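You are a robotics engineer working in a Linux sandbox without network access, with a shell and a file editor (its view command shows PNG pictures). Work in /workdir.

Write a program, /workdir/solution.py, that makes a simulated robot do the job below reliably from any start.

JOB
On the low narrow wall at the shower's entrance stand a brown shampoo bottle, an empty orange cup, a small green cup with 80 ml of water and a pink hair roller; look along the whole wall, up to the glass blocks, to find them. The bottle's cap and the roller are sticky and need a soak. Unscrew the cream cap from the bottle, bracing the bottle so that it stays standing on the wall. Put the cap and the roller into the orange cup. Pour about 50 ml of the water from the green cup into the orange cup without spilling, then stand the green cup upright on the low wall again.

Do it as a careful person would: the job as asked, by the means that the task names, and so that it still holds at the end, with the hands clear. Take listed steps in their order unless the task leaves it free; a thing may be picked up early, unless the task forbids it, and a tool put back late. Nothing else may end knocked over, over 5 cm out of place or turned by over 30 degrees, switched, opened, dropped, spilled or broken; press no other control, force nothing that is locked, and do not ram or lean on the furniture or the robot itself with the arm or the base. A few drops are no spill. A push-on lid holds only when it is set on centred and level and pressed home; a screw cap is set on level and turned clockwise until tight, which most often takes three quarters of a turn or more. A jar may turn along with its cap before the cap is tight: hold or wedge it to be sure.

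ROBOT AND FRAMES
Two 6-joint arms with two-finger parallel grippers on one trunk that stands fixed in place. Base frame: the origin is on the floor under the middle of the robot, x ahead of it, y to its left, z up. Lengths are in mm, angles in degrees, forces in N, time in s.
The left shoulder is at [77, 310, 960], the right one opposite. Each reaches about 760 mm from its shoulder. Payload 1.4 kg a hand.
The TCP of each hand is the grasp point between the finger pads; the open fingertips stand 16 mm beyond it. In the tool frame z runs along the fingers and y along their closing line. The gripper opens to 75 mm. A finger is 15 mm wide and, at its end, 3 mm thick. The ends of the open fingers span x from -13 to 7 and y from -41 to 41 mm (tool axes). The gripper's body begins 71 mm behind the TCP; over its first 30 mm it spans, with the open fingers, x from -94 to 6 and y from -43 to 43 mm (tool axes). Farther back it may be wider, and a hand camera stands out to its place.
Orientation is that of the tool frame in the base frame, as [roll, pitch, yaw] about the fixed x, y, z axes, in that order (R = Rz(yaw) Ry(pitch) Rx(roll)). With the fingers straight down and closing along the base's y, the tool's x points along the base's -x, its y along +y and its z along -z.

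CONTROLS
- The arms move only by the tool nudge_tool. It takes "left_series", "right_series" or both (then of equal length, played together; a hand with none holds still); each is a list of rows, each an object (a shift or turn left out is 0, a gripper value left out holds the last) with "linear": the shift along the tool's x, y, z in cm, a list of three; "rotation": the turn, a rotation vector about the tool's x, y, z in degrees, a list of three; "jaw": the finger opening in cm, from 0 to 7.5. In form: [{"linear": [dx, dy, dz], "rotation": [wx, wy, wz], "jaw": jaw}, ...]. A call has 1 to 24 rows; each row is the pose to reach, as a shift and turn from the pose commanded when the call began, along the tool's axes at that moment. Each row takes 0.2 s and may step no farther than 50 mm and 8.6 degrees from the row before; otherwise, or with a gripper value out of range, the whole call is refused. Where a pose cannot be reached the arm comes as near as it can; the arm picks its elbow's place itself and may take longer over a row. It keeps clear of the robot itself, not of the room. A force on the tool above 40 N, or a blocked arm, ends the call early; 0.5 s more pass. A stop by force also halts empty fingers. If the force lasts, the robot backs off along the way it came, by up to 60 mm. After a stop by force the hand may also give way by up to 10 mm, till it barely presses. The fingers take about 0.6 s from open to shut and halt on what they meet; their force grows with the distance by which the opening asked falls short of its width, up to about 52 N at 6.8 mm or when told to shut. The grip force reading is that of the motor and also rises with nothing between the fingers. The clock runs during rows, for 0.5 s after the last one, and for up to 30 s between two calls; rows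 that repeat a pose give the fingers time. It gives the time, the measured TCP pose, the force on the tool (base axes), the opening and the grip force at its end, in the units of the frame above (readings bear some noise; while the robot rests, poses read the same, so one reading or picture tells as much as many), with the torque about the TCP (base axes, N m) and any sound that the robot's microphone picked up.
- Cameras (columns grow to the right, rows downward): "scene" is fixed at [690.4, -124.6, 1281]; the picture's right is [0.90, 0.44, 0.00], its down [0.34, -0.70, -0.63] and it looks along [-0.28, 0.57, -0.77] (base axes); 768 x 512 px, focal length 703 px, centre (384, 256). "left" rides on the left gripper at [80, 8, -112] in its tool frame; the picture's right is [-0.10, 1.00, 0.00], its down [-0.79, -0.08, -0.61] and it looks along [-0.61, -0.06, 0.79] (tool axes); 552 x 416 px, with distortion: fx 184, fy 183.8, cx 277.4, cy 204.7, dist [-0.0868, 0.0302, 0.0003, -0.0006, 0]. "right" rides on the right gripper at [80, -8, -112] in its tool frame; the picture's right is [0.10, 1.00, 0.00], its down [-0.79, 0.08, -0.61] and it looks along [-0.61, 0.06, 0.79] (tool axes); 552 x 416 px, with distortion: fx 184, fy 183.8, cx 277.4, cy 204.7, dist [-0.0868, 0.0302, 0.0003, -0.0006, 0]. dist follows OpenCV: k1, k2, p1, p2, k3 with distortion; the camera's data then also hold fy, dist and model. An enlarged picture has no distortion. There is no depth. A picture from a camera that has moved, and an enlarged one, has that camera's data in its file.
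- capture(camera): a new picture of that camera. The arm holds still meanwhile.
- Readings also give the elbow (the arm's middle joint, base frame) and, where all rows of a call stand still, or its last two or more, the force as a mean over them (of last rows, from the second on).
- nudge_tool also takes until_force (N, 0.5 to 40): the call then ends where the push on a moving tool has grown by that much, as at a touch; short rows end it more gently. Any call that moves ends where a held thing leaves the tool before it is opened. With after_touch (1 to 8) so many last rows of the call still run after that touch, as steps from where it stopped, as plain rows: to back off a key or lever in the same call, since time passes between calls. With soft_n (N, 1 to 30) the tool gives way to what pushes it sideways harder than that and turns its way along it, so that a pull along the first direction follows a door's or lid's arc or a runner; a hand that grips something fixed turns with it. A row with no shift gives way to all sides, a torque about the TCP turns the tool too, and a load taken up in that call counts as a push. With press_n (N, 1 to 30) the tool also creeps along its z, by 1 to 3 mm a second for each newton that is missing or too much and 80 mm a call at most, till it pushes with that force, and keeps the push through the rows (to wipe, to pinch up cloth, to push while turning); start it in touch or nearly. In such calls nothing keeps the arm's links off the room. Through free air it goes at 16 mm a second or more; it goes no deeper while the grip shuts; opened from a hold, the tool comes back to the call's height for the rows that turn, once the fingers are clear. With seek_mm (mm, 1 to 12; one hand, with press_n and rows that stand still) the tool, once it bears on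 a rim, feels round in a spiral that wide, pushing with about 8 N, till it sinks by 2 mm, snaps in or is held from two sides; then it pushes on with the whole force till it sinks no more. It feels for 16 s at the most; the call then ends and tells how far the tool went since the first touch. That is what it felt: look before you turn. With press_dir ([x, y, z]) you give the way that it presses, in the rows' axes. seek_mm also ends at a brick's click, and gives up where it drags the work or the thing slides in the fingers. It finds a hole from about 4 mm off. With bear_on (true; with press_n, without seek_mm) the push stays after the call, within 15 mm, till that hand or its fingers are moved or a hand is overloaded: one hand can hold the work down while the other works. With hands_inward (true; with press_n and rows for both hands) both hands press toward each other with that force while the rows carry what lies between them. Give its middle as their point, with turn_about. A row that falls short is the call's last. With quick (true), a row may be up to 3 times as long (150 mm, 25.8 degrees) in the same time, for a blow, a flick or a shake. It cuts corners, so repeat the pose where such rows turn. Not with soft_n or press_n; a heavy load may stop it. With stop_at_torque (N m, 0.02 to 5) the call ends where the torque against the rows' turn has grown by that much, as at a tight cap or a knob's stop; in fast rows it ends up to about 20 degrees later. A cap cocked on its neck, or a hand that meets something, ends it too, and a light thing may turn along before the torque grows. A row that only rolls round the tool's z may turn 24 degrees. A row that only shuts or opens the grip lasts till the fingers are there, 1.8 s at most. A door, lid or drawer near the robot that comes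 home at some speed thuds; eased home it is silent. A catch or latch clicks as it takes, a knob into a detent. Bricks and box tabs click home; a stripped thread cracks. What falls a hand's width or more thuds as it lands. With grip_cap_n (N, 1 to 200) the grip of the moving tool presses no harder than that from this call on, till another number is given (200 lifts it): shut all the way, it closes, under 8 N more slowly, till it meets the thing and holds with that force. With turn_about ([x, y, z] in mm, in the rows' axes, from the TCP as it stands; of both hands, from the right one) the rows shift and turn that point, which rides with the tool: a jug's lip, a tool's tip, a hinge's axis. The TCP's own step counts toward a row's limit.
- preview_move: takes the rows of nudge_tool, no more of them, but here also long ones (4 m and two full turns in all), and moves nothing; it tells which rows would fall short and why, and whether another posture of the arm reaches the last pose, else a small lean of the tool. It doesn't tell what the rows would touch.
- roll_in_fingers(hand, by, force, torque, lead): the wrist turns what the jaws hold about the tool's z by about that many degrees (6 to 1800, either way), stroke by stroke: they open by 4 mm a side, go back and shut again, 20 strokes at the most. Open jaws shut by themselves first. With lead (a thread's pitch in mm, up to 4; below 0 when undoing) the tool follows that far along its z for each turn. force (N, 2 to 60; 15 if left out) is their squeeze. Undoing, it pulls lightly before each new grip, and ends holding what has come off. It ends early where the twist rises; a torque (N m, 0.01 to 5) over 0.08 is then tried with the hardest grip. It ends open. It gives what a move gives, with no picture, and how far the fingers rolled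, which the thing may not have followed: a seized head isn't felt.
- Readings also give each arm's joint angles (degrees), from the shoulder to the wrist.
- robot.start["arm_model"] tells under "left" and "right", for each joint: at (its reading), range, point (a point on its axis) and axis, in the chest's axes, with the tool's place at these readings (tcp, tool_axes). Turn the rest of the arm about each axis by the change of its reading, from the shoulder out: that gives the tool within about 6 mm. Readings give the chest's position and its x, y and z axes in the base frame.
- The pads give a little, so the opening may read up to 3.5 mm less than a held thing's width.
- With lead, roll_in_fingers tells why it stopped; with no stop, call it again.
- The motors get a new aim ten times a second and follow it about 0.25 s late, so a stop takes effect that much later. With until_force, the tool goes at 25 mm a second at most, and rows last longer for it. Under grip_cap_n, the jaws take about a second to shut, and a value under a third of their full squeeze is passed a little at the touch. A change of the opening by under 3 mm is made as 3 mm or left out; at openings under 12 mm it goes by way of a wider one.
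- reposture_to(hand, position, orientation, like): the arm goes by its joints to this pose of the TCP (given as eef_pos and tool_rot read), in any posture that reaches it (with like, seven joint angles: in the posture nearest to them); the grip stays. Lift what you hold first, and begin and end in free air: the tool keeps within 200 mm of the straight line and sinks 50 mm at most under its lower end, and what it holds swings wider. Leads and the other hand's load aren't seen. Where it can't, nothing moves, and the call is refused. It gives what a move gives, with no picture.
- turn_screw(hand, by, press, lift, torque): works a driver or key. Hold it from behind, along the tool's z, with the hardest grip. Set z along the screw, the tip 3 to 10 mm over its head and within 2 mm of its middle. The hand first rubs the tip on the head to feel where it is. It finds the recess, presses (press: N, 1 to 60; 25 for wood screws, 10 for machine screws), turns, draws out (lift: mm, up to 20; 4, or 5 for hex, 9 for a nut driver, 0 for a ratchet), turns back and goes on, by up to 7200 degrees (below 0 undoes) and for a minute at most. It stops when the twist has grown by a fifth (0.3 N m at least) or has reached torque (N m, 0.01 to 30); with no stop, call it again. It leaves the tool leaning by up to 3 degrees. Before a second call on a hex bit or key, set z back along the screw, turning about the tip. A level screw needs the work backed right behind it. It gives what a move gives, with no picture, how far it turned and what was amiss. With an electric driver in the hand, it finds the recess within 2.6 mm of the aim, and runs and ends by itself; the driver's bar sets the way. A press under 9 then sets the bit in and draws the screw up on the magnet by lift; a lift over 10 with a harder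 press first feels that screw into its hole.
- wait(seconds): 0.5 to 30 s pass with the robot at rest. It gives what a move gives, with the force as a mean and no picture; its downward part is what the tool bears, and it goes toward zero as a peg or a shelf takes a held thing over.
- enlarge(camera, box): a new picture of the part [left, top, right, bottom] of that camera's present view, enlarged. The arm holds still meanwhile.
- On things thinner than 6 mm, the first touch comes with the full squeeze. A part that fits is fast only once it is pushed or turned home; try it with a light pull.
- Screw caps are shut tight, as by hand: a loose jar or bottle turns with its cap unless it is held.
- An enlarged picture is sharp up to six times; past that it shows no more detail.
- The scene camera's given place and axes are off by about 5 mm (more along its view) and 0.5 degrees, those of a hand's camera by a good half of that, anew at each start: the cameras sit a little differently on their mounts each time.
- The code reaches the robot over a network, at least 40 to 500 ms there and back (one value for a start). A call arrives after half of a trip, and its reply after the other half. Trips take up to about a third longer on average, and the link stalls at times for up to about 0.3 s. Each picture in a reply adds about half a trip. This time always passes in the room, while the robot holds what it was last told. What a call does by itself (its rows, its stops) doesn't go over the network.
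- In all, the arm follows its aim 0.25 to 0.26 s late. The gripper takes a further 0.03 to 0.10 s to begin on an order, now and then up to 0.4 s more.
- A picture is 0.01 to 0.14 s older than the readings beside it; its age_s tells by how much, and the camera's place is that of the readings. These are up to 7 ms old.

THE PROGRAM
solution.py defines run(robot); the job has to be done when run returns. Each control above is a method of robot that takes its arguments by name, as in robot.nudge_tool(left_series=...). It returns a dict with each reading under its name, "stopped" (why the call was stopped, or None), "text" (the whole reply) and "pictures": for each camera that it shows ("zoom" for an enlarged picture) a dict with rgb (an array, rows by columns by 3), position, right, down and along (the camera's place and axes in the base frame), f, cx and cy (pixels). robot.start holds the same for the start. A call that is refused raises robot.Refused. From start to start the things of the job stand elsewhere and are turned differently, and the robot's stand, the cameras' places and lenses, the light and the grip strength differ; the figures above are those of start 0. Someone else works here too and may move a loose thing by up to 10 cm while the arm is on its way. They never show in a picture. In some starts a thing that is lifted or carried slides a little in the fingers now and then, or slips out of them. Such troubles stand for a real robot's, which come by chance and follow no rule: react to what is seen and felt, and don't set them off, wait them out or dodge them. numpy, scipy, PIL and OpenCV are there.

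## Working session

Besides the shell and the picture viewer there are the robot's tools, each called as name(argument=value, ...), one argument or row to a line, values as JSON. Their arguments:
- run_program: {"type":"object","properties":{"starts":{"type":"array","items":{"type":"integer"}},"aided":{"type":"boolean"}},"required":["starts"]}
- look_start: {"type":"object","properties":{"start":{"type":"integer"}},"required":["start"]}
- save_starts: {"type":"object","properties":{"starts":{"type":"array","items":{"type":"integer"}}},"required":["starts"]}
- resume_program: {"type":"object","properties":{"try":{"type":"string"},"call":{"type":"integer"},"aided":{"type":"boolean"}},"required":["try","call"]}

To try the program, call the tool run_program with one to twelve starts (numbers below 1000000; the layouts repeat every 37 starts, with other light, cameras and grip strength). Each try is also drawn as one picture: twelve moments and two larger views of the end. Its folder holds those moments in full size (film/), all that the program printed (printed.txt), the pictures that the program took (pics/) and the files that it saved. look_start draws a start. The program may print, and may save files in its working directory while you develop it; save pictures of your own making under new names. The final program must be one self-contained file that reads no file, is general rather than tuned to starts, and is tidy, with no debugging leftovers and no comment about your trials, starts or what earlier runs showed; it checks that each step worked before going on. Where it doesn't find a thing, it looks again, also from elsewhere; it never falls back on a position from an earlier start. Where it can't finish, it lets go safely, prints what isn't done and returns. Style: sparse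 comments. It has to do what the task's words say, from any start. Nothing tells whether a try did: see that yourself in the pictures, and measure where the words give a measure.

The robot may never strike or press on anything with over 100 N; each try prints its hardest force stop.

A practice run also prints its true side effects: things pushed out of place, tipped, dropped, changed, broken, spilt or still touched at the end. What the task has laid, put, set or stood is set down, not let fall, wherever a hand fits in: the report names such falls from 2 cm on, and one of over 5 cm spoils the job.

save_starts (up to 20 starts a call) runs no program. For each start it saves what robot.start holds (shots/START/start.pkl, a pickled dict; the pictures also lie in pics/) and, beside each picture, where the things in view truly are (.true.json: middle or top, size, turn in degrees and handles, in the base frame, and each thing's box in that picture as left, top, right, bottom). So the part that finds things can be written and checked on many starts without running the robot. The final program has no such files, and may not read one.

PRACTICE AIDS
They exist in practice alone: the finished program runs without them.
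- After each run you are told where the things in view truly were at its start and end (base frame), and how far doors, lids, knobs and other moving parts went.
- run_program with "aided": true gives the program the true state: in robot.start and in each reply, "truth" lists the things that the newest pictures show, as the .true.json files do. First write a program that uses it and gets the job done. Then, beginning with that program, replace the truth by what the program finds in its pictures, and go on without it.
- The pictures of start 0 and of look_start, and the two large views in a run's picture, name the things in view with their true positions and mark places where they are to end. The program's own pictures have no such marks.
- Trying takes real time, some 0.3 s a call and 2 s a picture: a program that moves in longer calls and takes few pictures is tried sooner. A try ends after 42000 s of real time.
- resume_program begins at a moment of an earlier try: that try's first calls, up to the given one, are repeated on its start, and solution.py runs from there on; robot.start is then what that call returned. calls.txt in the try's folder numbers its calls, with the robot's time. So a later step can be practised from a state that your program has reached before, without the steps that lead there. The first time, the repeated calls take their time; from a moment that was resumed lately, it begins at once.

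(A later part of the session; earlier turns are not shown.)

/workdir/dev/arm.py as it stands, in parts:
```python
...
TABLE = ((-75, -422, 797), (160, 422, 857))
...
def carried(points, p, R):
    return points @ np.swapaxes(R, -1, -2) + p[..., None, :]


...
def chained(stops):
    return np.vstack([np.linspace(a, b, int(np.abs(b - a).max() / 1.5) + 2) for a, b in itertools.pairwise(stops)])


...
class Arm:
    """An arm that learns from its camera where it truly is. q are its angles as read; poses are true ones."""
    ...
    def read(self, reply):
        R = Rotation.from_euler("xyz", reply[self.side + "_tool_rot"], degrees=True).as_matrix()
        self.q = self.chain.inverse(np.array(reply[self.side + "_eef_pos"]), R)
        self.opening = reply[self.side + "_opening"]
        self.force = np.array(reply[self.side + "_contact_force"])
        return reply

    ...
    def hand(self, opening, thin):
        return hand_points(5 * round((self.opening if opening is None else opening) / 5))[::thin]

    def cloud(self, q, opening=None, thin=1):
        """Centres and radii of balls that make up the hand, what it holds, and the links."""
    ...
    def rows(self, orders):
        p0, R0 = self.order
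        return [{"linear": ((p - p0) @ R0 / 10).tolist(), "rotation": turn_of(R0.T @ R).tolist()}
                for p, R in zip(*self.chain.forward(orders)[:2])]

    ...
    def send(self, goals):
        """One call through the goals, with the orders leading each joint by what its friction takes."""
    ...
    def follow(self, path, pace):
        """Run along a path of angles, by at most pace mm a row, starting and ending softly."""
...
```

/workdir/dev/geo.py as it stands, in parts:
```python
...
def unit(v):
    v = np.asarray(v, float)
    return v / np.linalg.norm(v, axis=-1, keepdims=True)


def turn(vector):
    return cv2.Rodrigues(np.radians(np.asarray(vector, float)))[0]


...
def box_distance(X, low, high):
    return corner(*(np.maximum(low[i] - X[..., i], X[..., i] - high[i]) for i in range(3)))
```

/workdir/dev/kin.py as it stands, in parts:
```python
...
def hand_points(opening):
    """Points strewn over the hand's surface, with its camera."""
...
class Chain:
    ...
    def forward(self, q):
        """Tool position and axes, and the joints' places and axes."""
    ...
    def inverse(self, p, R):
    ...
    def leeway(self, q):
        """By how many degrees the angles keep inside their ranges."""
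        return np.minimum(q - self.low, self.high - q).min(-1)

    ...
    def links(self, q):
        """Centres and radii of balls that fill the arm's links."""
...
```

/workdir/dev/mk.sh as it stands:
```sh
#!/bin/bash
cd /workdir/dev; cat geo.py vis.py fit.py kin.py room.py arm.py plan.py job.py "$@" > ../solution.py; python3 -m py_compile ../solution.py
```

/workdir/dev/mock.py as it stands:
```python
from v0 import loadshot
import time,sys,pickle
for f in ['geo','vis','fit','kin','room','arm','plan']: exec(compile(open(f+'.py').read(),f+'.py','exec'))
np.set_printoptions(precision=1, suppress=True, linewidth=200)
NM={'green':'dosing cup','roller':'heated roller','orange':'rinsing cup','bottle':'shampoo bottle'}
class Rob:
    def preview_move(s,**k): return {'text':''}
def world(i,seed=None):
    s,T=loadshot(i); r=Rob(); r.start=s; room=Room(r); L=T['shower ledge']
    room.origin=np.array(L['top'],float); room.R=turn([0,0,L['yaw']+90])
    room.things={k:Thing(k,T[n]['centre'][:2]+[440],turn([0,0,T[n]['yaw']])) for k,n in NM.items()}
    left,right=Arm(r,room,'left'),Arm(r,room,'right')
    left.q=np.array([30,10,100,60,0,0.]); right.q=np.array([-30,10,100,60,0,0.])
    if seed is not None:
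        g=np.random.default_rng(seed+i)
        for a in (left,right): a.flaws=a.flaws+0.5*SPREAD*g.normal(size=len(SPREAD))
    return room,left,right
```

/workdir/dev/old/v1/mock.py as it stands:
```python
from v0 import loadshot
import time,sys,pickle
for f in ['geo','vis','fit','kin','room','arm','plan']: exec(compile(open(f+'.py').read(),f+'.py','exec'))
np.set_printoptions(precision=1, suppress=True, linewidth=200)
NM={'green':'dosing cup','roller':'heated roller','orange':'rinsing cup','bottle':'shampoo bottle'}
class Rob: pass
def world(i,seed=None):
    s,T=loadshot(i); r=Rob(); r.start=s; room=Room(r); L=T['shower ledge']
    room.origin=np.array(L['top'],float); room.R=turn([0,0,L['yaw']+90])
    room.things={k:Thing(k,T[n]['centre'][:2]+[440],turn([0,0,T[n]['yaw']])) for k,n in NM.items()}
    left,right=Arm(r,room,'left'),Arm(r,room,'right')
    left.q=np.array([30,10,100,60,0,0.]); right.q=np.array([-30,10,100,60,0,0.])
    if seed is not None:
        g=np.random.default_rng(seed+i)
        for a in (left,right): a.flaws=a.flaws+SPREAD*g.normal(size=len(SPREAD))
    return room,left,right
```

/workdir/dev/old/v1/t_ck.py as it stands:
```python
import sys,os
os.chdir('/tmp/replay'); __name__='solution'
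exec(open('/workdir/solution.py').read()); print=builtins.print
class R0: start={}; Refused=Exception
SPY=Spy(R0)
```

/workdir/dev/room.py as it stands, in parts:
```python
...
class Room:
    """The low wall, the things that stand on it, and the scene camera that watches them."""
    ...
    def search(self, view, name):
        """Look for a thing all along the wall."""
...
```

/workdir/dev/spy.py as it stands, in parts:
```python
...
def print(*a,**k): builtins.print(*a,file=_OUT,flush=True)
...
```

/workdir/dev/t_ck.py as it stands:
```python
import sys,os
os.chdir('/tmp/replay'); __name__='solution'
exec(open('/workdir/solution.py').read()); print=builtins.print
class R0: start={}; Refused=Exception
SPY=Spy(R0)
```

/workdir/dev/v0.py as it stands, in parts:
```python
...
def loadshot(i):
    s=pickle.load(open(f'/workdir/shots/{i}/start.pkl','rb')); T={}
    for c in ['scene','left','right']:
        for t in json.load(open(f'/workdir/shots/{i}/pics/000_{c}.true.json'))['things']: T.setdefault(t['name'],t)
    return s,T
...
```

View /tmp/p.png

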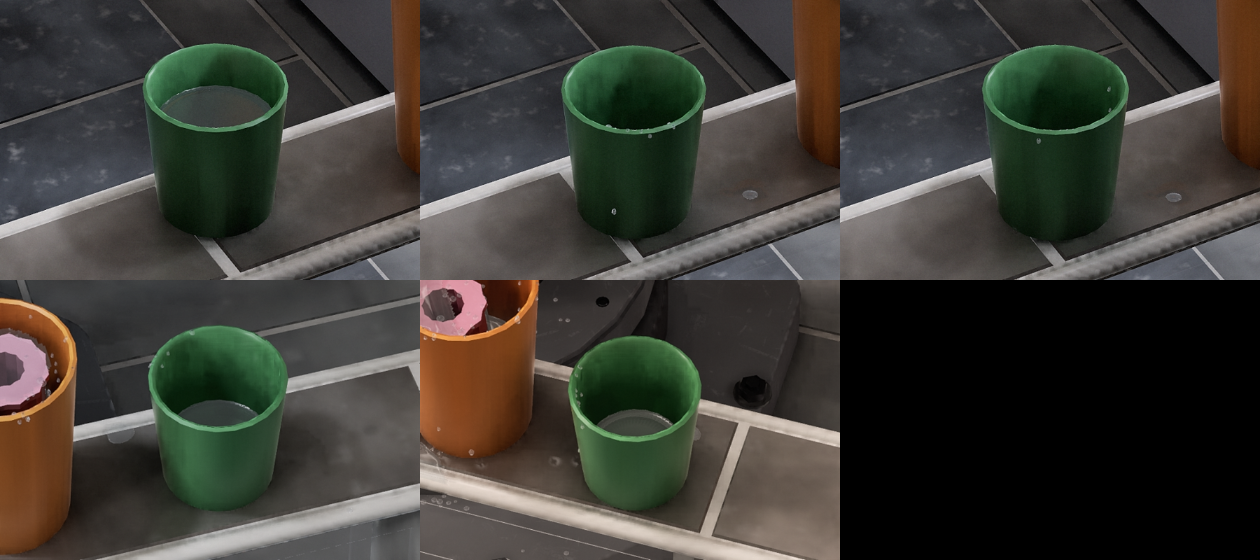

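```bash
cd /workdir/dev; cat t_self3.py t_self4.py e9.py; ls ../runs | head -30 | tr '\n' ' '
```

```text
from mock import *
import re,collections
M,ch,D=pickle.load(open('../runs/016_start16/D.pkl','rb'))
print(D[0][-1][:900])
r=Rob(); r.start=loadshot(16)[0]; room=Room(r); A=[Arm(r,room,s) for s in('left','right')]
for a in A: a.flaws=a.flaws*0; a.opening=40
S=[]
for i,(hs,qh,p1,p2,R2,txt) in enumerate(D):
    h,t=A[hs],A[1-hs]; P=np.linspace(p1,p2,18)
    m=re.search(r'row (\d+): the arm would meet the other arm; short by ([\d.]+) mm',txt)
    if m:
        k=int(m[1])-1; p=P[k]+unit(p1-p2)*float(m[2])
    elif 'every row' in txt: p=p2
    else: continue
    q=t.chain.inverse(p,R2); X,rad=t.cloud(q); Y,rad2=h.cloud(qh)
    G=np.linalg.norm(X[:,None]-Y,axis=-1)-rad[:,None]-rad2; kk=np.unravel_index(G.argmin(),G.shape)
    loc=lambda a,q,X,rad,k: f'L{k-(rad==0).sum()}' if rad[k] else str(((X[k]-a.place(q)[0])@a.place(q)[1]).round())
    S.append((i//170,bool(m),k if m else -1,hs,q,qh,round(G.min()),loc(t,q,X,rad,kk[0]),loc(h,qh,Y,rad2,kk[1])))
pickle.dump(S,open('self3.pkl','wb'))
for g in range(3):
    print(g,'block',sorted(s[6] for s in S if s[0]==g and s[1])); print('ok',sum(1 for s in S if s[0]==g and not s[1]))
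for s in sorted([s for s in S if s[1]],key=lambda s:-s[6])[:30]: print(s[0],s[2],*s[6:])
from mock import *
from scipy.optimize import least_squares
S=[s for s in pickle.load(open('self3.pkl','rb')) if s[0]!=1]
r=Rob(); r.start=loadshot(16)[0]; room=Room(r); A=[Arm(r,room,s) for s in('left','right')]
for a in A: a.flaws=a.flaws*0; a.opening=40
for s in sorted([s for s in S if s[1] and not(s[7][0]=='L' and s[8][0]=='L')],key=lambda s:-s[6])[:70]: print(s[0],s[2],*s[6:],end=' | ')
print()
def frames(a,q):
    p,R,P,ax=a.chain.forward(q); return p,R,P[2],P[3],P[4],-ax[4]
F=[(frames(A[1-s[3]],s[4]),frames(A[s[3]],s[5]),s[1]) for s in S]
t=np.linspace(0,1,9)[:,None]
def balls(f,x):
    p,R,E,K,W,b=f; d=unit(W-K)
    return [(p+(np.r_[x[0],0,x[1]]+t*np.r_[x[2]-x[0],0,x[3]-x[1]])@R.T,x[4]),(K+x[5]*b+t*(W-K+(x[6]-x[5])*b+x[10]*d),x[7]),(K+np.linspace(0,1,20)[:,None]*(E-K),x[8]),(p+(np.r_[x[11],0,x[12]]+t*np.r_[x[13]-x[11],0,x[14]-x[12]])@R.T,x[9])]
def dist(f,g,x):
    return np.array([[np.linalg.norm(a[:,None]-b,axis=-1).min()-r-s for b,s in balls(g,x)] for a,r in balls(f,x)])
def res(x):
    return [ (d if bl else min(d,0)) for f,g,bl in F for d in [dist(f,g,x).min()]]
best=None
for x0 in ([-44,-70,-44,-190,50,-30,-30,55,45,15,0,0,-120,80,-112],[-44,-40,-44,-190,45,0,0,60,50,25,0,-44,-80,-20,-30]):
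    o=least_squares(res,np.array(x0,float),loss='soft_l1',max_nfev=40); e=np.array(res(o.x)); print(o.x,np.percentile(e,[2,10,50,90,98]))
    import collections; print(collections.Counter(tuple(map(int,np.unravel_index(dist(f,g,o.x).argmin(),(4,4)))) for f,g,bl in F if bl))
import pickle,re
def run(robot):
    room=Room(robot); A=[Arm(robot,room,s) for s in('left','right')]; D=[]
    for a in A: a.flaws=a.flaws*0
    rng=np.random.default_rng(1)
    rpy=lambda R:Rotation.from_matrix(R).as_euler('xyz',degrees=True).tolist()
    def rep(a,p,R):
        o=robot.reposture_to(hand=a.side,position=list(map(float,p)),orientation=rpy(R))
        for b in A: b.read(o)
        a.order=np.array(p,float),R
    def gap(a,q,b):
        X,r=a.cloud(q,thin=2); Y,s=b.cloud(b.q,thin=2); return (np.linalg.norm(X[:,None]-Y,axis=-1)-r[:,None]-s).min()
    robot.nudge_tool(right_series=[{'jaw':4.0}]*4,left_series=[{'jaw':4.0}]*4)
    for hs,p,R in ((1,[400,140,690],aim(55,25)),(0,[480,0,690],aim(-38,30)),(1,[450,0,760],aim(40,80,30))):
        h,t=A[hs],A[1-hs]; sg=1 if t.side=='left' else -1
        rep(t,[330,sg*380,830],aim(0,90)); rep(h,p,R); rep(t,[420,sg*330,850],aim(0,90)); n=0
        while n<170:
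            c=np.array(p)-R[:,2]*rng.uniform(-20,170); R2=aim(rng.uniform(-180,180),rng.uniform(60,120))
            p2=c+rng.normal(size=3)*35+[0,0,20]-R2@[-30,0,-rng.uniform(0,120)]
            d=unit(rng.normal(size=3)*.7+[0,sg*.6,.6]); p1=p2+d*170
            Q=t.chain.inverse(np.linspace(p1,p2,5),np.tile(R2,(5,1,1)))
            if t.ease(Q).min()<3 or gap(t,Q[0],h)<60 or gap(t,Q[-1],h)>3: continue
            p0,R0=t.order; n+=1
            txt=robot.preview_move(**{t.side+'_series':[{'linear':(R0.T@(x-p0)/10).tolist(),'rotation':turn_of(R0.T@R2).tolist()} for x in np.linspace(p1,p2,18)]})['text']
            D.append((hs,h.chain.inverse(*h.order),p1,p2,R2,txt))
    pickle.dump((robot.start['arm_model'],robot.start['chest position'],D),open('D.pkl','wb'))
003_start1 004_start17 005_start1 006_start1 006_start17 006_start18 006_start29 006_start8 007_start36 008_start1 009_start1 010_start29 011_start29 012_start3 013_start3 014_start16 014_start3 015_start16 015_start3 016_start16 017_start16 018_start16 019_start16 020_start16 021_start16 022_start16 023_start16 024_start21 024_start3 024_start8 
```

```bash
cd /workdir/dev; cat > e16.py <<'E'
import pickle,re
def run(robot):
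    room=Room(robot); A=[Arm(robot,room,s) for s in('left','right')]; D=[]
    for a in A: a.flaws=a.flaws*0
    rng=np.random.default_rng(1)
    rpy=lambda R:Rotation.from_matrix(R).as_euler('xyz',degrees=True).tolist()
    def rep(a,q):
        p,R=a.chain.forward(np.array(q,float))[:2]
        path=chained([a.q,np.array(q,float)]); a.follow(path,30)
    def gap(a,q,b):
        X,r=a.cloud(q,thin=3); Y,s=b.cloud(b.q,thin=3); return (np.linalg.norm(X[:,None]-Y,axis=-1)-r[:,None]-s).min()
    def table(a,q):
        c,r=a.chain.links(q); return (box_distance(c,*TABLE)-r).min(-1)
    def ask(a,b,Q,kind):
        D.append((kind,A.index(a),b.chain.inverse(*b.order),Q,robot.preview_move(**{a.side+'_series':a.rows(Q)})['text']))
    rep(A[0],[30,10,100,60,0,0]); rep(A[1],[-30,10,100,60,0,0])
    for a,b,sg in (A[0],A[1],-1),(A[1],A[0],1):
        n=0
        while n<110:
            q=np.array([sg*rng.uniform(-10,85),rng.uniform(70,112),rng.uniform(35,120),rng.uniform(-75,60),rng.uniform(-35,35),rng.uniform(-60,60)])
            d=np.array([sg*rng.uniform(-5,20),rng.uniform(5,20),rng.uniform(-5,15),0,0,0]); Q=np.linspace(q-d,q,24)
            if a.chain.leeway(Q).min()<3 or not 0<table(a,q)<12 or table(a,Q[0])<50: continue
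            if box_distance(carried(a.hand(75,6),*a.chain.forward(q)[:2]),*TABLE).min()<50: continue
            n+=1; ask(a,b,Q,'table')
    for hs,qh in ((1,[50,10,105,65,0,0]),(0,[-45,25,90,60,10,40]),(1,[35,50,70,30,0,-30])):
        h,t=A[hs],A[1-hs]; sg=1 if t.side=='left' else -1
        rep(t,[sg*20,10,100,60,0,0]); rep(h,qh); n=0
        while n<90:
            q=np.array([-sg*rng.uniform(20,85),rng.uniform(20,100),rng.uniform(35,120),rng.uniform(-60,70),rng.uniform(-35,35),rng.uniform(-60,60)])
            d=np.array([-sg*rng.uniform(10,25),rng.uniform(-8,8),rng.uniform(-5,5),0,0,0]); Q=np.linspace(q-d,q,24)
            if t.chain.leeway(Q).min()<3 or table(t,Q).min()<60 or box_distance(carried(t.hand(75,6),*t.chain.forward(q)[:2]),*TABLE).min()<50: continue
            if not -5<gap(t,q,h)<10 or gap(t,Q[0],h)<75: continue
            n+=1; ask(t,h,Q,'arm')
        rep(h,[-sg*20,10,100,60,0,0])
    pickle.dump(D,open('D.pkl','wb'))
E
./mk.sh e16.py
```

```text
(no output)
```

run_program(
  starts=[3],
  aided=true,
)

```text
start 3: the program crashed; ended at 72 s after 319 calls; force stops 0; side effects: none; picture: runs/035_start3/film.png
truly, at the start (base frame, mm): shampoo bottle middle [345.0, 421.0, 521.0], turned 70.0 degrees; shampoo bottle cap middle [345.0, 421.0, 615.0], turned 70.0 degrees; rinsing cup middle [346.0, 88.0, 488.0], turned -92.0 degrees; heated roller middle [350.0, 9.0, 470.0], turned 0.0 degrees; dosing cup middle [334.0, 241.0, 470.0], turned 86.0 degrees; shower ledge top [350.0, 230.0, 440.0], turned 0.0 degrees
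truly, at the end (base frame, mm): shampoo bottle middle [345.0, 421.0, 521.0], turned 70.0 degrees; shampoo bottle cap middle [345.0, 421.0, 615.0], turned 70.0 degrees; rinsing cup middle [346.0, 88.0, 488.0], turned -92.0 degrees; heated roller middle [350.0, 9.0, 470.0], turned 0.0 degrees; dosing cup middle [334.0, 241.0, 470.0], turned 86.0 degrees; shower ledge top [350.0, 230.0, 440.0], turned 0.0 degrees; washing machine program dial middle [675.0, -425.0, 776.0], turned to -0.0 degrees (shut 0.0, open 315.0)
truly, parts that move: washing machine program dial turns from 0 (shut) to 315 (open) degrees: -0 at the start, -0 to -0 on the way, -0 at the end; washing machine soap drawer slides from 0 (shut) to 200 (open) mm: 0 at the start, 0 to 0 on the way, 0 at the end; washing machine power button slides from 0 (shut) to 2 (open) mm: -0 at the start, -0 to -0 on the way, -0 at the end
Traceback (most recent call last):
  File "solution.py", line 1901, in run
    rep(t,[sg*20,10,100,60,0,0]); rep(h,qh); n=0
                                  ~~~^^^^^^
  File "solution.py", line 1883, in rep
    path=chained([a.q,np.array(q,float)]); a.follow(path,30)
                                           ~~~~~~~~^^^^^^^^^
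  File "solution.py", line 960, in follow
    self.send(np.column_stack([np.interp(at, run, angles) for angles in path.T]))
    ~~~~~~~~~^^^^^^^^^^^^^^^^^^^^^^^^^^^^^^^^^^^^^^^^^^^^^^^^^^^^^^^^^^^^^^^^^^^^
  File "solution.py", line 936, in send
    reply = self.nudge(self.rows(np.array(orders)))
  File "solution.py", line 911, in nudge
    reply = self.robot.nudge_tool(**{self.side + "_series": rows}, **options)
Refused: row 1 steps farther than a row can; nothing moved
```

```bash
cd /workdir/dev; tail -4 ../runs/035_start3/calls.txt | cut -c1-200; ./mk.sh spy.py; cat > t7.py <<'E'
exec(open('t_ck.py').read())
for run in '031_start1','031_start3','031_start18','031_start16','031_start29':
  start,log=pickle.load(open(f'/workdir/runs/{run}/log.pkl','rb'))
  class Rb: pass
  r=Rb(); r.start=start; room=Room(r); A={s:Arm(r,room,s) for s in('left','right')}; t0=0; n0=0
  for i,(n,kw,o) in enumerate(log):
    if n=='nudge_tool':
        for s,a in A.items():
            q0=a.q; a.read(o)
            if s+'_series' in kw:
                row=kw[s+'_series'][-1]; p,R=a.order
                if 'linear' in row: a.order=p+R@row['linear']*10,R@turn(row['rotation'])
                gap=a.chain.inverse(*a.order)-a.q
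                if np.abs(gap).max()>3.5 and n0<6 and 'reach' not in o['text']: n0+=1; print(run[4:],i+1,s,len(kw[s+'_series']),'dt',round(o['t']-t0,1),'from',q0.round(),'to',a.q.round(),'gap',gap,o['stopped'] and 'STOP')
            if o['stopped'] or 'out of reach' in o['text']: a.order=a.chain.forward(a.q)[:2]
    t0=o.get('t',t0)
E
python3 t7.py
```

```text
315 62.5 s preview_move
316 67.3 s nudge_tool
317 68.5 s nudge_tool
318 72.1 s nudge_tool
start1 95 right 8 dt 2.1 from [ 63.  91.  71. -50.  11.  -5.] to [ 63.  92.  71. -51.  11.  -4.] gap [-0.1  2.   0.9  5.8 -0.7 -0.2] None
start1 125 left 8 dt 2.2 from [ 10.  66. 107.  21. -18. -60.] to [ 10.  66. 107.  21. -18. -60.] gap [ 0.2 -1.4 -0.1  2.9 -4.1  0.2] None
start3 151 right 3 dt 1.7 from [ 62.  98.  68. -57.   9.  -5.] to [ 62.  99.  69. -53.   9.  -5.] gap [-0.  -0.8 -0.8 -4.1  0.1 -0. ] None
start3 153 right 19 dt 4.5 from [ 62.  99.  69. -53.   9.  -5.] to [ 62.  85.  74. -18.   7.  -8.] gap [ 0.4 -5.5  3.6 -7.3  0.1 -0.2] None
start3 163 right 17 dt 6.2 from [ 62.  85.  74. -18.   7.  -8.] to [49. 50. 80. 31.  1. -3.] gap [ -0.8 -10.   11.9 -10.4   2.   -0.3] None
start3 164 right 17 dt 4.0 from [49. 50. 80. 31.  1. -3.] to [40. 12. 99. 67. -2.  4.] gap [ -3.8 -11.9  13.3  -9.    3.7  -3.6] None
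start3 166 right 3 dt 1.6 from [40. 12. 99. 67. -2.  4.] to [40. 12. 99. 67. -2.  4.] gap [ -3.8 -11.9  13.3  -9.    3.7  -3.6] None
start3 168 right 15 dt 3.7 from [40. 12. 99. 67. -2.  4.] to [48. 36. 92. 32.  1. -3.] gap [ -0.7  -8.4  11.3 -10.7   2.7  -0.8] None
start18 132 left 8 dt 2.2 from [-50. 102.  86. -76.  35. -17.] to [-50. 103.  86. -76.  35. -17.] gap [ 0.   1.8  1.1  5.  -0.8  0.5] None
start18 168 right 20 dt 1.8 from [ 34.  83.  50.  41.   5. -12.] to [35. 83. 51. 40.  2. -7.] gap [ 0.2 -1.2  1.2 -0.6 -9.1 52.1] STOP
start18 174 left 8 dt 2.2 from [-51. 102.  86. -77.  34. -16.] to [-51. 101.  86. -79.  35. -16.] gap [-0.  -2.  -0.2 -3.6  0.8  0.1] None
start18 217 left 8 dt 2.3 from [-51. 103.  78. -69.  36. -18.] to [-51. 104.  78. -69.  36. -18.] gap [-0.1  1.9  0.7  4.6 -1.   0.6] None
start18 266 left 8 dt 2.3 from [-50. 103.  80. -71.  34. -17.] to [-51. 104.  79. -71.  34. -17.] gap [ 0.2  2.   0.7  4.9 -0.8  0.4] None
start18 313 right 22 dt 2.8 from [32. 80. 53. 38.  4. -6.] to [32. 75. 52. 50.  4. -6.] gap [ -0.2 -15.9  -7.1  14.9   0.3  -0.5] STOP
start16 152 left 8 dt 2.2 from [-28. 104.  84. -79. -32.   8.] to [-28. 105.  84. -79. -32.   9.] gap [0.1 2.  0.9 5.3 0.7 0.2] None
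start29 45 left 7 dt 2.2 from [-10.  49. 115.  15.  -1. -51.] to [-11.  50. 114.  14.  -1. -51.] gap [ 4.3  8.2 -1.2 -3.   0.2  0.3] STOP
start29 68 left 7 dt 2.7 from [-10.  50. 116.  16.  -1. -51.] to [-10.  51. 113.  12.  -1. -51.] gap [ 4.4  5.   0.  -0.4 -0.5  0.2] None
start29 69 left 2 dt 1.0 from [-10.  51. 113.  12.  -1. -51.] to [-11.  51. 113.  12.  -1. -51.] gap [ 6.   9.6  0.  -0.5 -0.5  0.5] STOP
start29 92 left 7 dt 2.2 from [-10.  50. 115.  15.  -1. -51.] to [-11.  50. 114.  14.  -1. -51.] gap [ 4.5  8.7 -0.9 -2.2  0.2  0.3] STOP
start29 110 left 2 dt 1.1 from [-11.  49. 115.  15.  -1. -50.] to [-10.  49. 115.  16.  -1. -51.] gap [ 1.7  3.6 -0.4  0.2  0.5 -0.2] None
start29 111 left 2 dt 1.2 from [-10.  49. 115.  16.  -1. -51.] to [-10.  50. 115.  15.  -1. -51.] gap [ 2.4  3.8  0.1  0.1  0.4 -0.1] None
```

```bash
cd /workdir/dev; python3 - <<'E'
s=open('e16.py').read()
s=s.replace("a.follow(path,30)","a.follow(path,30); print(a.side,a.q,a.chain.inverse(*a.order)-a.q)")
s=s.replace("    pickle.dump(D,open('D.pkl','wb'))\n","")
s=s.replace("['text']))\n","['text'])); pickle.dump(D,open('D.pkl','wb'))\n")
s=s.replace("def run(robot):","_s=Arm.send\ndef send(a,goals):\n    print('send',a.side,a.q,a.chain.inverse(*a.order)-a.q,goals[0],goals[-1]); _s(a,goals)\nArm.send=send\n@spied\ndef run(robot):")
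open('e16.py','w').write(s)
E
./mk.sh spy.py e16.py
```

```text
(no output)
```

run_program(
  starts=[3],
  aided=true,
)

```text
start 3: the program ran to its end; ended at 73 s after 319 calls; force stops 0; side effects: none; picture: runs/036_start3/film.png
truly, at the start (base frame, mm): shampoo bottle middle [345.0, 421.0, 521.0], turned 70.0 degrees; shampoo bottle cap middle [345.0, 421.0, 615.0], turned 70.0 degrees; rinsing cup middle [346.0, 88.0, 488.0], turned -92.0 degrees; heated roller middle [350.0, 9.0, 470.0], turned 0.0 degrees; dosing cup middle [334.0, 241.0, 470.0], turned 86.0 degrees; shower ledge top [350.0, 230.0, 440.0], turned 0.0 degrees
truly, at the end (base frame, mm): shampoo bottle middle [345.0, 421.0, 521.0], turned 70.0 degrees; shampoo bottle cap middle [345.0, 421.0, 615.0], turned 70.0 degrees; rinsing cup middle [346.0, 88.0, 488.0], turned -92.0 degrees; heated roller middle [350.0, 9.0, 470.0], turned 0.0 degrees; dosing cup middle [334.0, 241.0, 470.0], turned 86.0 degrees; shower ledge top [350.0, 230.0, 440.0], turned 0.0 degrees; washing machine program dial middle [675.0, -425.0, 776.0], turned to -0.0 degrees (shut 0.0, open 315.0)
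truly, parts that move: washing machine program dial turns from 0 (shut) to 315 (open) degrees: -0 at the start, -0 to -0 on the way, -0 at the end; washing machine soap drawer slides from 0 (shut) to 200 (open) mm: 0 at the start, 0 to 0 on the way, 0 at the end; washing machine power button slides from 0 (shut) to 2 (open) mm: -0 at the start, -0 to -0 on the way, -0 at the end
eply = self.nudge(self.rows(np.array(orders)))
  File "solution.py", line 911, in nudge
    reply = self.robot.nudge_tool(**{self.side + "_series": rows}, **options)
  File "solution.py", line 1888, in call
    o=getattr(s.r,name)(**kw); s.note(o)
           ~~~~~~~~~~~~^^
Refused: row 1 steps farther than a row can; nothing moved
```

```bash
cd /workdir/dev; grep -v '!!' ../runs/036_start3/trace.txt | head -16 | cut -c1-220
```

```text
send left [ 15.9  36.2 101.7  41.7  -0.4  16.5] [ 0.  0.  0. -0. -0.  0.] [ 16.3  35.6 101.7  42.1  -0.4  16.2] [ 30.  10. 100.  60.   0.   0.]
left [ 24.   13.5 101.   58.1 -15.    2.2] [ 6.2 -4.2 -1.3  2.2 15.3 -2.5]
send right [54.2 38.7 79.1 62.  -0.2 54. ] [-0.   0.1 -0.1  0.1  0.1 -0. ] [53.8 38.5 79.2 62.  -0.2 53.7] [14.2 25.1 89.  61.  -0.1 28.3]
send right [14.3 25.  89.  61.   0.  28.3] [-0.3 -0.7  0.3 -0.2  0.2 -0.2] [13.8 24.9 89.1 61.  -0.1 28.1] [-30.  10. 100.  60.   0.   0.]
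right [-30.1  10.   99.9  59.9   0.3  -0. ] [-0.1 -0.7  0.4 -0.2 -0.  -0.2]
send left [ 23.9  13.5 101.   58.2 -15.    2.3] [ 6.3 -4.2 -1.3  2.1 15.3 -2.6] [ 23.7  13.2 100.9  58.3 -13.9   2.1] [ 20.  10. 100.  60.   0.   0.]
left [ 20.3   9.5 101.   61.5  -3.    1.1] [ 5.5 -3.7 -2.3  0.6 18.3 -3.7]
send right [-30.2   9.9 100.   59.9   0.3  -0. ] [-0.  -0.6  0.3 -0.2 -0.  -0.2] [-29.8   9.9 100.1  59.9   0.3  -0. ] [ 50.  10. 105.  65.   0.   0.]
right [ 50.1  10.3 105.2  65.1  -0.4   0.4] [ 0.   0.1  0.2  0.2  0.1 -0.2]
send right [ 50.1  10.3 105.2  65.1  -0.4   0.4] [ 0.   0.1  0.2  0.2  0.1 -0.2] [ 49.6  10.3 105.1  65.1  -0.4   0.4] [-20.  10. 100.  60.   0.   0.]
right [-19.8   9.7 100.3  59.5   0.   -0.2] [-0.4 -0.4 -0.6  0.2  0.3 -0. ]
send right [-19.8   9.7 100.3  59.5   0.   -0.2] [-0.4 -0.4 -0.6  0.2  0.3 -0. ] [-19.9   9.7 100.2  59.6   0.   -0.2] [-20.  10. 100.  60.   0.   0.]
right [-20.1   9.9 100.   60.   -0.    0.2] [-0.3  0.8 -0.6  0.3 -0.2  0. ]
send left [ 20.3   9.3 100.8  61.9  -2.8   1.2] [ 5.6 -3.5 -2.   0.2 18.1 -3.7] [ 19.9   9.4 100.7  61.9  -2.7   1.4] [-12.4  17.2  95.4  60.9   3.6  20.6]
send left [-6.7 14.  93.6 61.2 21.5 16.8] [-0.1  0.3 -0.3 -0.1  0.1  0.6] [-12.8  17.3  95.3  60.9   3.7  20.9] [-45.  25.  90.  60.  10.  40.]
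Traceback (most recent call last):
```

```bash
cd /workdir/dev; sed -i 's/rep(A\[0\],\[30,10,100,60,0,0\])/rep(A[0],[15,10,100,60,0,0])/; s/sg\*20,10,100/sg*15,10,100/g' e16.py; ./mk.sh spy.py e16.py
```

```text
(no output)
```

run_program(
  starts=[16],
)

```text
start 16: the program ran to its end; ended at 126 s after 505 calls; force stops 0; side effects: none; picture: runs/037_start16/film.png
truly, at the start (base frame, mm): shampoo bottle middle [544.0, 48.0, 521.0], turned -102.0 degrees; shampoo bottle cap middle [544.0, 48.0, 615.0], turned -102.0 degrees; rinsing cup middle [361.0, -131.0, 488.0], turned 38.0 degrees; heated roller middle [318.0, -198.0, 470.0], turned -44.0 degrees; dosing cup middle [482.0, -31.0, 470.0], turned 39.0 degrees; shower ledge top [410.0, -84.0, 440.0], turned -45.0 degrees
truly, at the end (base frame, mm): shampoo bottle middle [544.0, 48.0, 521.0], turned -102.0 degrees; shampoo bottle cap middle [544.0, 48.0, 615.0], turned -102.0 degrees; rinsing cup middle [361.0, -131.0, 488.0], turned 38.0 degrees; heated roller middle [318.0, -198.0, 470.0], turned -44.0 degrees; dosing cup middle [482.0, -31.0, 470.0], turned 39.0 degrees; shower ledge top [410.0, -84.0, 440.0], turned -45.0 degrees; washing machine soap drawer middle [369.0, -715.0, 770.0], slid to 0.0 (shut 0.0, open 200.0)
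truly, parts that move: washing machine soap drawer slides from 0 (shut) to 200 (open) mm: 0 at the start, 0 to 0 on the way, 0 at the end
```

```bash
cd /workdir/dev; grep -v '!!' ../runs/037_start16/trace.txt | grep -v ^send | head -14 | cut -c1-120; cat > t8.py <<'E'
from mock import *
import re,collections
from scipy.optimize import least_squares
D=pickle.load(open('../runs/037_start16/D.pkl','rb'))
r=Rob(); r.start=loadshot(16)[0]; room=Room(r); A=[Arm(r,room,s) for s in('left','right')]
for a in A: a.flaws=a.flaws*0
S=[]; cnt=collections.Counter()
for kind,i,qo,Q,txt in D:
    m=re.search(r'\(row (\d+): ([^;]*)',txt); why=m[2] if m else 'ok'; k=int(m[1])-1 if m else 23
    cnt[kind,why,k==0]+=1
    if k>0 and ('meet' in why or why=='ok'): S.append((kind,i,qo,(Q[k]+Q[k-1])/2 if m else Q[-1],why))
print(cnt)
pickle.dump(S,open('self5.pkl','wb'))
T=[s for s in S if s[0]=='table']
for why in set(s[4] for s in T):
    g=[]
    for _,i,qo,q,w in T:
        if w==why:
            c,rad=A[i].chain.links(q); d=box_distance(c,*TABLE)-rad; g.append((int(d.argmin()),d.min()))
    for k in sorted(set(x[0] for x in g)): print(why,'ball',k,len([1 for x in g if x[0]==k]),np.percentile([x[1] for x in g if x[0]==k],[0,25,50,75,100]))
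E
python3 t8.py
```

```text
left [14.9 10.  99.9 60.2 -0.1  0. ] [ 0.3 -0.7  0.4  0.1 -0.2  0.2]
right [-29.8   9.9 100.1  59.8  -0.6   0. ] [-0.4 -0.6  0.2  0.5  0.3 -0.3]
left [ 15.    9.9 100.1  60.    0.1  -0.1] [ 0.3 -0.   0.3 -0.3  0.2 -0.1]
right [ 49.9  10.2 105.3  65.3   0.3   0.2] [ 0.2  0.5 -0.   0.1 -0.   0. ]
right [-15.1   9.6 100.2  60.1  -0.4  -0.4] [-0.1 -0.3 -0.5 -0.3  0.1  0.2]
right [-15.   10.3 100.   59.8  -0.1   0.2] [ 0.2  0.4 -0.6 -0.   0.4  0.1]
left [-45.2  25.   89.8  60.3  10.1  39.8] [-0.2  0.7 -0.5 -0.   0.4  0.5]
left [ 15.1   9.8 100.   59.7   0.1  -0.2] [ 0.2 -0.5  0.2  0.  -0.3 -0.2]
left [ 14.9  10.  100.   59.9  -0.1  -0.1] [-0.   0.7 -0.1  0.4 -0.2  0.2]
right [ 34.9  49.8  70.   29.8   0.1 -30.2] [ 0.3  0.9 -0.6 -0.3 -0.3 -0.2]
right [-14.9   9.9  99.8  60.3  -0.2   0. ] [-0.3 -0.6  0.2  0.5  0.1  0.4]
Counter({('arm', 'the arm would meet the other arm', False): 203, ('table', "the arm would meet the robot's body", False): 143, ('arm', 'ok', False): 67, ('table', 'ok', False): 52, ('table', "the arm would meet the robot's body", True): 25})
ok ball 5 8 [ 8.1 10.3 10.4 10.9 11.6]
ok ball 8 9 [ 5.3  7.5  8.5  8.9 10.2]
ok ball 12 5 [ 3.8  6.8  7.7  9.7 10.1]
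ok ball 13 21 [ 2.9  5.5  6.3  9.4 11.4]
ok ball 14 5 [ 9.3  9.7  9.7 10.5 10.9]
ok ball 16 4 [ 9.5 10.5 11.3 11.7 11.8]
the arm would meet the robot's body ball 0 1 [77.6 77.6 77.6 77.6 77.6]
the arm would meet the robot's body ball 5 3 [ 9.3 13.3 17.3 19.5 21.7]
the arm would meet the robot's body ball 6 19 [ 8.5 12.  14.5 17.7 25.2]
the arm would meet the robot's body ball 8 44 [ 2.2 13.5 19.1 26.8 34.4]
the arm would meet the robot's body ball 11 3 [16.  16.6 17.2 20.5 23.9]
the arm would meet the robot's body ball 12 11 [ 3.7  5.1  5.7 17.8 36.1]
the arm would meet the robot's body ball 13 34 [ 1.8  6.1 12.2 18.5 60.8]
the arm would meet the robot's body ball 14 12 [ 5.3  7.4  8.   9.2 29.3]
the arm would meet the robot's body ball 15 3 [ 9.3  9.7 10.  10.3 10.5]
the arm would meet the robot's body ball 16 13 [ 6.6  8.8  9.8 10.4 40.8]
```

```bash
cd /workdir/dev; cat > t9.py <<'E'
from mock import *
from scipy.optimize import least_squares
import collections
S=pickle.load(open('self5.pkl','rb'))
r=Rob(); r.start=loadshot(16)[0]; room=Room(r); A=[Arm(r,room,s) for s in('left','right')]
names='wu ru we re kn wk rk w0 w1 rf wK rK mb rm mt ma mh'.split()
x0=np.array([8,30,32,40,60,36,40,40,20,32,12,42,66,37,5,8,8.])
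def links(a,q,x):
    wu,ru,we,re,kn,wk,rk,w0,w1,rf,wK,rK,mb,rm=x[:14]
    _,_,P,ax=a.chain.forward(q); S_,E,K,W=P[1:5]; l=ax[1]; back=-ax[4]
    knee=E-kn*np.cross(l,unit(K-E))
    B=[(S_+k*(E-S_),wu,ru,'u') for k in np.linspace(.2,.9,8)]+[(E,we,re,'E'),(knee,wk,rk,'kn')]+[(knee+k*(K-knee),w0+(w1-w0)*k,rf,'f%.1f'%k) for k in np.linspace(.15,.85,6)]+[(K,wK,rK,'K')]
    B=[(c+s*w*l,r,n) for c,w,r,n in B for s in(1,-1)]+[(K-40*back,32,'m0'),((K+W)/2-45*back,32,'m1'),(W-mb*back,rm,'m2'),(W-30*back,35,'m3')]
    return np.array([b[0] for b in B]),np.array([b[1] for b in B]),[b[2] for b in B]
H=hand_points(75)
pre=[]
for kind,i,qo,q,why in S:
    a,b=A[i],A[1-i]; X=carried(H,*a.chain.forward(q)[:2]); Y=carried(H,*b.chain.forward(qo)[:2]); tx,ty=cKDTree(X),cKDTree(Y)
    pre.append((kind,a,b,q,qo,why!='ok',tx,ty,tx.query(Y)[0].min(),box_distance(X,*TABLE).min()))
def gap(s,x):
    kind,a,b,q,qo,bl,tx,ty,hh,ht=s; c,r,n=links(a,q,x)
    if kind=='table':
        d=box_distance(c,*TABLE)-r-x[14]; return d.min(),'T'+n[d.argmin()]
    c2,r2,n2=links(b,qo,x); G=np.linalg.norm(c[:,None]-c2,axis=-1)-r[:,None]-r2-x[15]; k=np.unravel_index(G.argmin(),G.shape)
    g1=ty.query(c)[0]-r-x[16]; g2=tx.query(c2)[0]-r2-x[16]
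    return min((G.min(),n[k[0]]+'-'+n2[k[1]]),(g1.min(),n[g1.argmin()]+'-hand'),(g2.min(),'hand-'+n2[g2.argmin()]),(hh-14,'hh'))
def res(x): return np.r_[[d if s[5] else min(d,0) for s in pre for d in [gap(s,x)[0]]],(x-x0)/4]
def rep(x):
    print(dict(zip(names,x.round().tolist())))
    G=collections.defaultdict(list)
    for s in pre:
        d,n=gap(s,x); G[s[0],s[5],n if s[5] else ''].append(d)
    for k in sorted(G):
        if len(G[k])>3 or max(G[k])>10: print(k,len(G[k]),np.percentile(G[k],[0,25,50,75,100]))
rep(x0)
o=least_squares(res,x0,loss='soft_l1',f_scale=3,max_nfev=15); rep(o.x)
E
python3 t9.py
```

```text
{'wu': 8.0, 'ru': 30.0, 'we': 32.0, 're': 40.0, 'kn': 60.0, 'wk': 36.0, 'rk': 40.0, 'w0': 40.0, 'w1': 20.0, 'rf': 32.0, 'wK': 12.0, 'rK': 42.0, 'mb': 66.0, 'rm': 37.0, 'mt': 5.0, 'ma': 8.0, 'mh': 8.0}
('arm', False, '') 67 [-33.4 -17.5 -11.7  -9.1   1. ]
('arm', True, 'K-hand') 8 [-13.9 -12.6 -10.   -8.   -7.1]
('arm', True, 'K-m2') 23 [-23.5 -14.9 -13.3  -7.    0.5]
('arm', True, 'f0.1-hand') 5 [ 3.6  7.2  8.8 11.7 13.1]
('arm', True, 'f0.1-m2') 5 [-1.6 -1.4 -0.5 -0.1  5.8]
('arm', True, 'f0.3-hand') 4 [-12.7  -5.9  -1.5   0.9   1.7]
('arm', True, 'f0.3-m2') 5 [-10.8  -6.2  -0.9  -0.4  -0.2]
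('arm', True, 'f0.4-hand') 4 [-25.5 -21.8 -13.2  -5.   -2.4]
('arm', True, 'f0.4-m2') 8 [-44.2 -30.6 -24.9 -21.8 -19.3]
('arm', True, 'f0.6-hand') 8 [-27.6 -25.8 -24.9 -22.9 -20.2]
('arm', True, 'f0.6-m2') 19 [-42.5 -39.5 -32.2 -22.2 -11.6]
('arm', True, 'f0.7-hand') 8 [-28.2 -24.3 -19.2  -9.9   0.5]
('arm', True, 'f0.7-m2') 12 [-38.8 -35.9 -30.1 -21.8 -19.7]
('arm', True, 'f0.8-hand') 7 [-23.4 -16.1 -15.6 -12.5 -10.4]
('arm', True, 'f0.8-m2') 13 [-29.  -22.3 -20.5 -12.9 -10.9]
('arm', True, 'hand-m2') 12 [-27.2 -16.9  -9.9  -6.7   1.2]
('arm', True, 'hh') 16 [-13.3 -13.  -11.6 -11.3  -7.2]
('arm', True, 'kn-hand') 11 [-13.2  -9.8  -5.    1.    6.2]
('arm', True, 'm2-hand') 4 [-16.1 -10.2  -7.7  -6.9  -6.1]
('table', False, '') 52 [-27.9 -24.5 -19.7  -9.1   2.1]
('table', True, 'TE') 49 [-14.1 -11.1  -6.5  -0.9   8.9]
('table', True, 'TK') 4 [-8.8 -7.6 -6.5 -5.8 -5.5]
('table', True, 'Tf0.3') 16 [-17.   -9.4  -3.2   4.5   9.3]
('table', True, 'Tf0.4') 23 [-30.4 -25.4 -14.4   4.1  30.3]
('table', True, 'Tf0.6') 29 [-29.3 -25.5 -22.2 -14.6  -5.7]
('table', True, 'Tf0.7') 15 [-24.  -20.4 -18.8 -12.2  18.8]
('table', True, 'Tf0.8') 6 [-14.4 -12.7 -11.5  -9.3  -5.7]
('table', True, 'Tu') 1 [72.6 72.6 72.6 72.6 72.6]
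{'wu': -1.0, 'ru': 40.0, 'we': 13.0, 're': 46.0, 'kn': 78.0, 'wk': 20.0, 'rk': 32.0, 'w0': 130.0, 'w1': -70.0, 'rf': 11.0, 'wK': -15.0, 'rK': 38.0, 'mb': 49.0, 'rm': 39.0, 'mt': 1.0, 'ma': 6.0, 'mh': -0.0}
('arm', False, '') 67 [-22.5 -11.8  -9.7  -1.4  11.9]
('arm', True, 'K-f0.6') 1 [15.7 15.7 15.7 15.7 15.7]
('arm', True, 'K-f0.7') 1 [24.9 24.9 24.9 24.9 24.9]
('arm', True, 'K-hand') 14 [-4.7 -2.5  0.9  3.4 13.1]
('arm', True, 'K-m1') 4 [4.  5.1 6.5 7.5 7.7]
('arm', True, 'K-m2') 16 [-11.5  -0.3   2.2   5.8   9.8]
('arm', True, 'f0.1-hand') 13 [-4.5 -2.9 -0.8  0.3  5.2]
('arm', True, 'f0.1-m2') 7 [-9.5 -4.4 -2.9 -0.8  3.1]
('arm', True, 'f0.3-hand') 8 [-5.3 -4.3 -1.4  0.2  3.8]
('arm', True, 'f0.4-hand') 8 [-5.4 -1.1  1.5  6.6  6.8]
('arm', True, 'f0.4-m0') 1 [14.6 14.6 14.6 14.6 14.6]
('arm', True, 'f0.4-m1') 4 [-2.2 -1.2 -0.6  1.7  7.7]
('arm', True, 'f0.4-m2') 20 [-18.7  -6.8  -4.6   3.1  11.1]
('arm', True, 'f0.7-hand') 1 [19.2 19.2 19.2 19.2 19.2]
('arm', True, 'f0.8-hand') 7 [-5.6 -1.4  0.9  3.7  8.8]
('arm', True, 'f0.8-m1') 7 [ 1.8  3.7  4.6  9.2 11.1]
('arm', True, 'f0.8-m2') 14 [-7.  -2.4  1.7  3.8 12. ]
('arm', True, 'hand-kn') 1 [13.7 13.7 13.7 13.7 13.7]
('arm', True, 'hand-m2') 5 [-7.1 -1.9  3.3 15.7 21. ]
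('arm', True, 'hh') 37 [-13.3 -11.6 -10.8  -6.4  16. ]
('arm', True, 'm0-hand') 4 [-5.4 -2.5  0.5  5.  12.1]
('arm', True, 'm1-hand') 2 [-1.6  1.4  4.3  7.3 10.3]
('arm', True, 'm2-hand') 4 [-2.6  1.7  3.6  5.3  9.2]
('table', False, '') 52 [-8.5 -2.9 -0.6  1.7 13.6]
('table', True, 'TE') 29 [-4.5 -1.3  0.4  2.1  7.6]
('table', True, 'TK') 8 [-3.1 -1.5 -0.3  0.3  0.3]
('table', True, 'Tf0.1') 23 [-5.1 -1.   1.7  3.8 10.7]
('table', True, 'Tf0.3') 32 [-10.7  -3.    2.5   7.2  10.6]
('table', True, 'Tf0.4') 26 [-11.1  -5.2   4.4  10.6  52.3]
('table', True, 'Tf0.8') 20 [-5.7 -3.7 -2.   3.2 32.1]
('table', True, 'Tu') 5 [-2.7 -1.7 -0.4  0.2 67. ]
```

```bash
cd /workdir/dev; python3 - <<'E'
s=open('t9.py').read()
a=s.index("names="); b=s.index("H=hand_points")
s=s[:a]+'''names='wu ru we re kn wk rk w1 w2 w3 w4 w5 w6 r1 r2 r3 r4 r5 r6 wK rK mb rm rm0 rm1 mt ma mh hh'.split()
x0=np.array([5,32,25,40,60,36,40,45,35,10,5,5,5,32,32,30,30,30,30,5,38,55,35,30,30,2,2,2,2.])
def links(a,q,x):
    wu,ru,we,re,kn,wk,rk=x[:7]; wK,rK,mb,rm,rm0,rm1=x[19:25]
    _,_,P,ax=a.chain.forward(q); S_,E,K,W=P[1:5]; l=ax[1]; back=-ax[4]
    knee=E-kn*np.cross(l,unit(K-E))
    B=[(S_+k*(E-S_),wu,ru,'u') for k in np.linspace(.2,.9,8)]+[(E,we,re,'E'),(knee,wk,rk,'kn')]+[(knee+k*(K-knee),w,r,'f%.1f'%k) for k,w,r in zip(np.linspace(.15,.85,6),x[7:13],x[13:19])]+[(K,wK,rK,'K')]
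    B=[(c+s*w*l,r,n) for c,w,r,n in B for s in(1,-1)]+[(K-40*back,rm0,'m0'),((K+W)/2-45*back,rm1,'m1'),(W-mb*back,rm,'m2'),(W-30*back,rm,'m3')]
    return np.array([b[0] for b in B]),np.array([b[1] for b in B]),[b[2] for b in B]
'''+s[b:]
s=s.replace('x[14]','x[25]').replace('x[15]','x[26]').replace('x[16]','x[27]').replace('hh-14','hh-x[28]').replace('rep(x0)\n','').replace('max_nfev=15','max_nfev=25')
s+='''
for s in pre:
    d,n=gap(s,o.x)
    if s[5] and d>14: print(round(d),n,s[1].side,s[3].round())
'''
open('t9.py','w').write(s)
E
python3 t9.py
```

```text
{'wu': 3.0, 'ru': 38.0, 'we': 20.0, 're': 40.0, 'kn': 53.0, 'wk': 27.0, 'rk': 14.0, 'w1': 45.0, 'w2': 34.0, 'w3': 0.0, 'w4': -0.0, 'w5': 0.0, 'w6': 6.0, 'r1': 43.0, 'r2': 17.0, 'r3': 38.0, 'r4': 33.0, 'r5': 38.0, 'r6': 37.0, 'wK': 9.0, 'rK': 43.0, 'mb': 57.0, 'rm': 37.0, 'rm0': 17.0, 'rm1': 32.0, 'mt': 1.0, 'ma': 4.0, 'mh': -0.0, 'hh': 2.0}
('arm', False, '') 67 [-9.1 -0.5  0.9  3.9 24.5]
('arm', True, 'K-K') 4 [-4.1 -3.1 -2.3 -0.8  2.1]
('arm', True, 'K-hand') 15 [-3.7 -2.   1.   2.6  4.8]
('arm', True, 'K-m1') 1 [11.1 11.1 11.1 11.1 11.1]
('arm', True, 'K-m2') 25 [-9.7 -3.2  0.2  4.  10.7]
('arm', True, 'f0.1-hand') 22 [-5.6 -1.7 -0.9  0.1  2.2]
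('arm', True, 'f0.1-m2') 12 [-2.7 -1.6 -0.2  0.7  2.8]
('arm', True, 'f0.4-m2') 11 [-7.2  0.3  4.2  4.7  5.8]
('arm', True, 'f0.6-m2') 9 [-3.5 -3.  -0.9  0.   8.7]
('arm', True, 'f0.7-hand') 9 [-1.9 -1.3  1.2  2.2  5. ]
('arm', True, 'f0.7-m2') 14 [-7.8 -5.  -1.4  1.8  7.1]
('arm', True, 'f0.8-hand') 7 [-4.3 -2.3  1.6  2.6  3.3]
('arm', True, 'f0.8-m2') 15 [-8.3 -1.2  0.9  4.   5.8]
('arm', True, 'hand-m2') 11 [-12.7  -4.1   4.8   8.8  15.7]
('arm', True, 'hh') 15 [-1.2 -1.   0.5  1.4  4.7]
('arm', True, 'm1-hand') 3 [-1.2  1.9  5.   7.8 10.6]
('arm', True, 'm2-hand') 7 [-5.  -2.8  1.1  4.3  8.2]
('table', False, '') 52 [-4.6 -0.2  1.1  3.2  7.7]
('table', True, 'TE') 16 [-1.5 -0.7  0.1  0.7  1.4]
('table', True, 'TK') 14 [-2.3 -0.6  0.2  1.   3.3]
('table', True, 'Tf0.1') 64 [-4.3 -0.7  0.4  1.6  8.7]
('table', True, 'Tf0.3') 8 [-5.8 -2.  -0.6  1.5  4.9]
('table', True, 'Tf0.4') 16 [-4.4 -3.3 -2.3  0.4 51.9]
('table', True, 'Tf0.7') 9 [-2.3 -0.4 -0.3  0.6 21.4]
('table', True, 'Tf0.8') 10 [-3.6 -1.7 -1.2  0.4 32.2]
('table', True, 'Tu') 5 [-1.8 -0.8  0.5  1.1 69. ]
32 Tf0.8 left [-57.  79. 106.  30. -34.  50.]
43 Tf0.4 left [-59.  88.  88.  18. -29.  -6.]
69 Tu right [58. 85. 52. 54. 30. 51.]
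28 Tf0.4 right [62. 93. 74. 25. 14. 60.]
52 Tf0.4 right [57. 88. 86. 24. 31. 23.]
21 Tf0.7 right [ 57.  87. 109. -28.  35.  21.]
16 hand-m2 right [ 31.  26.  57.  66. -12.  13.]
15 hand-m2 left [-25.  28.  83.  29.  24. -10.]
```

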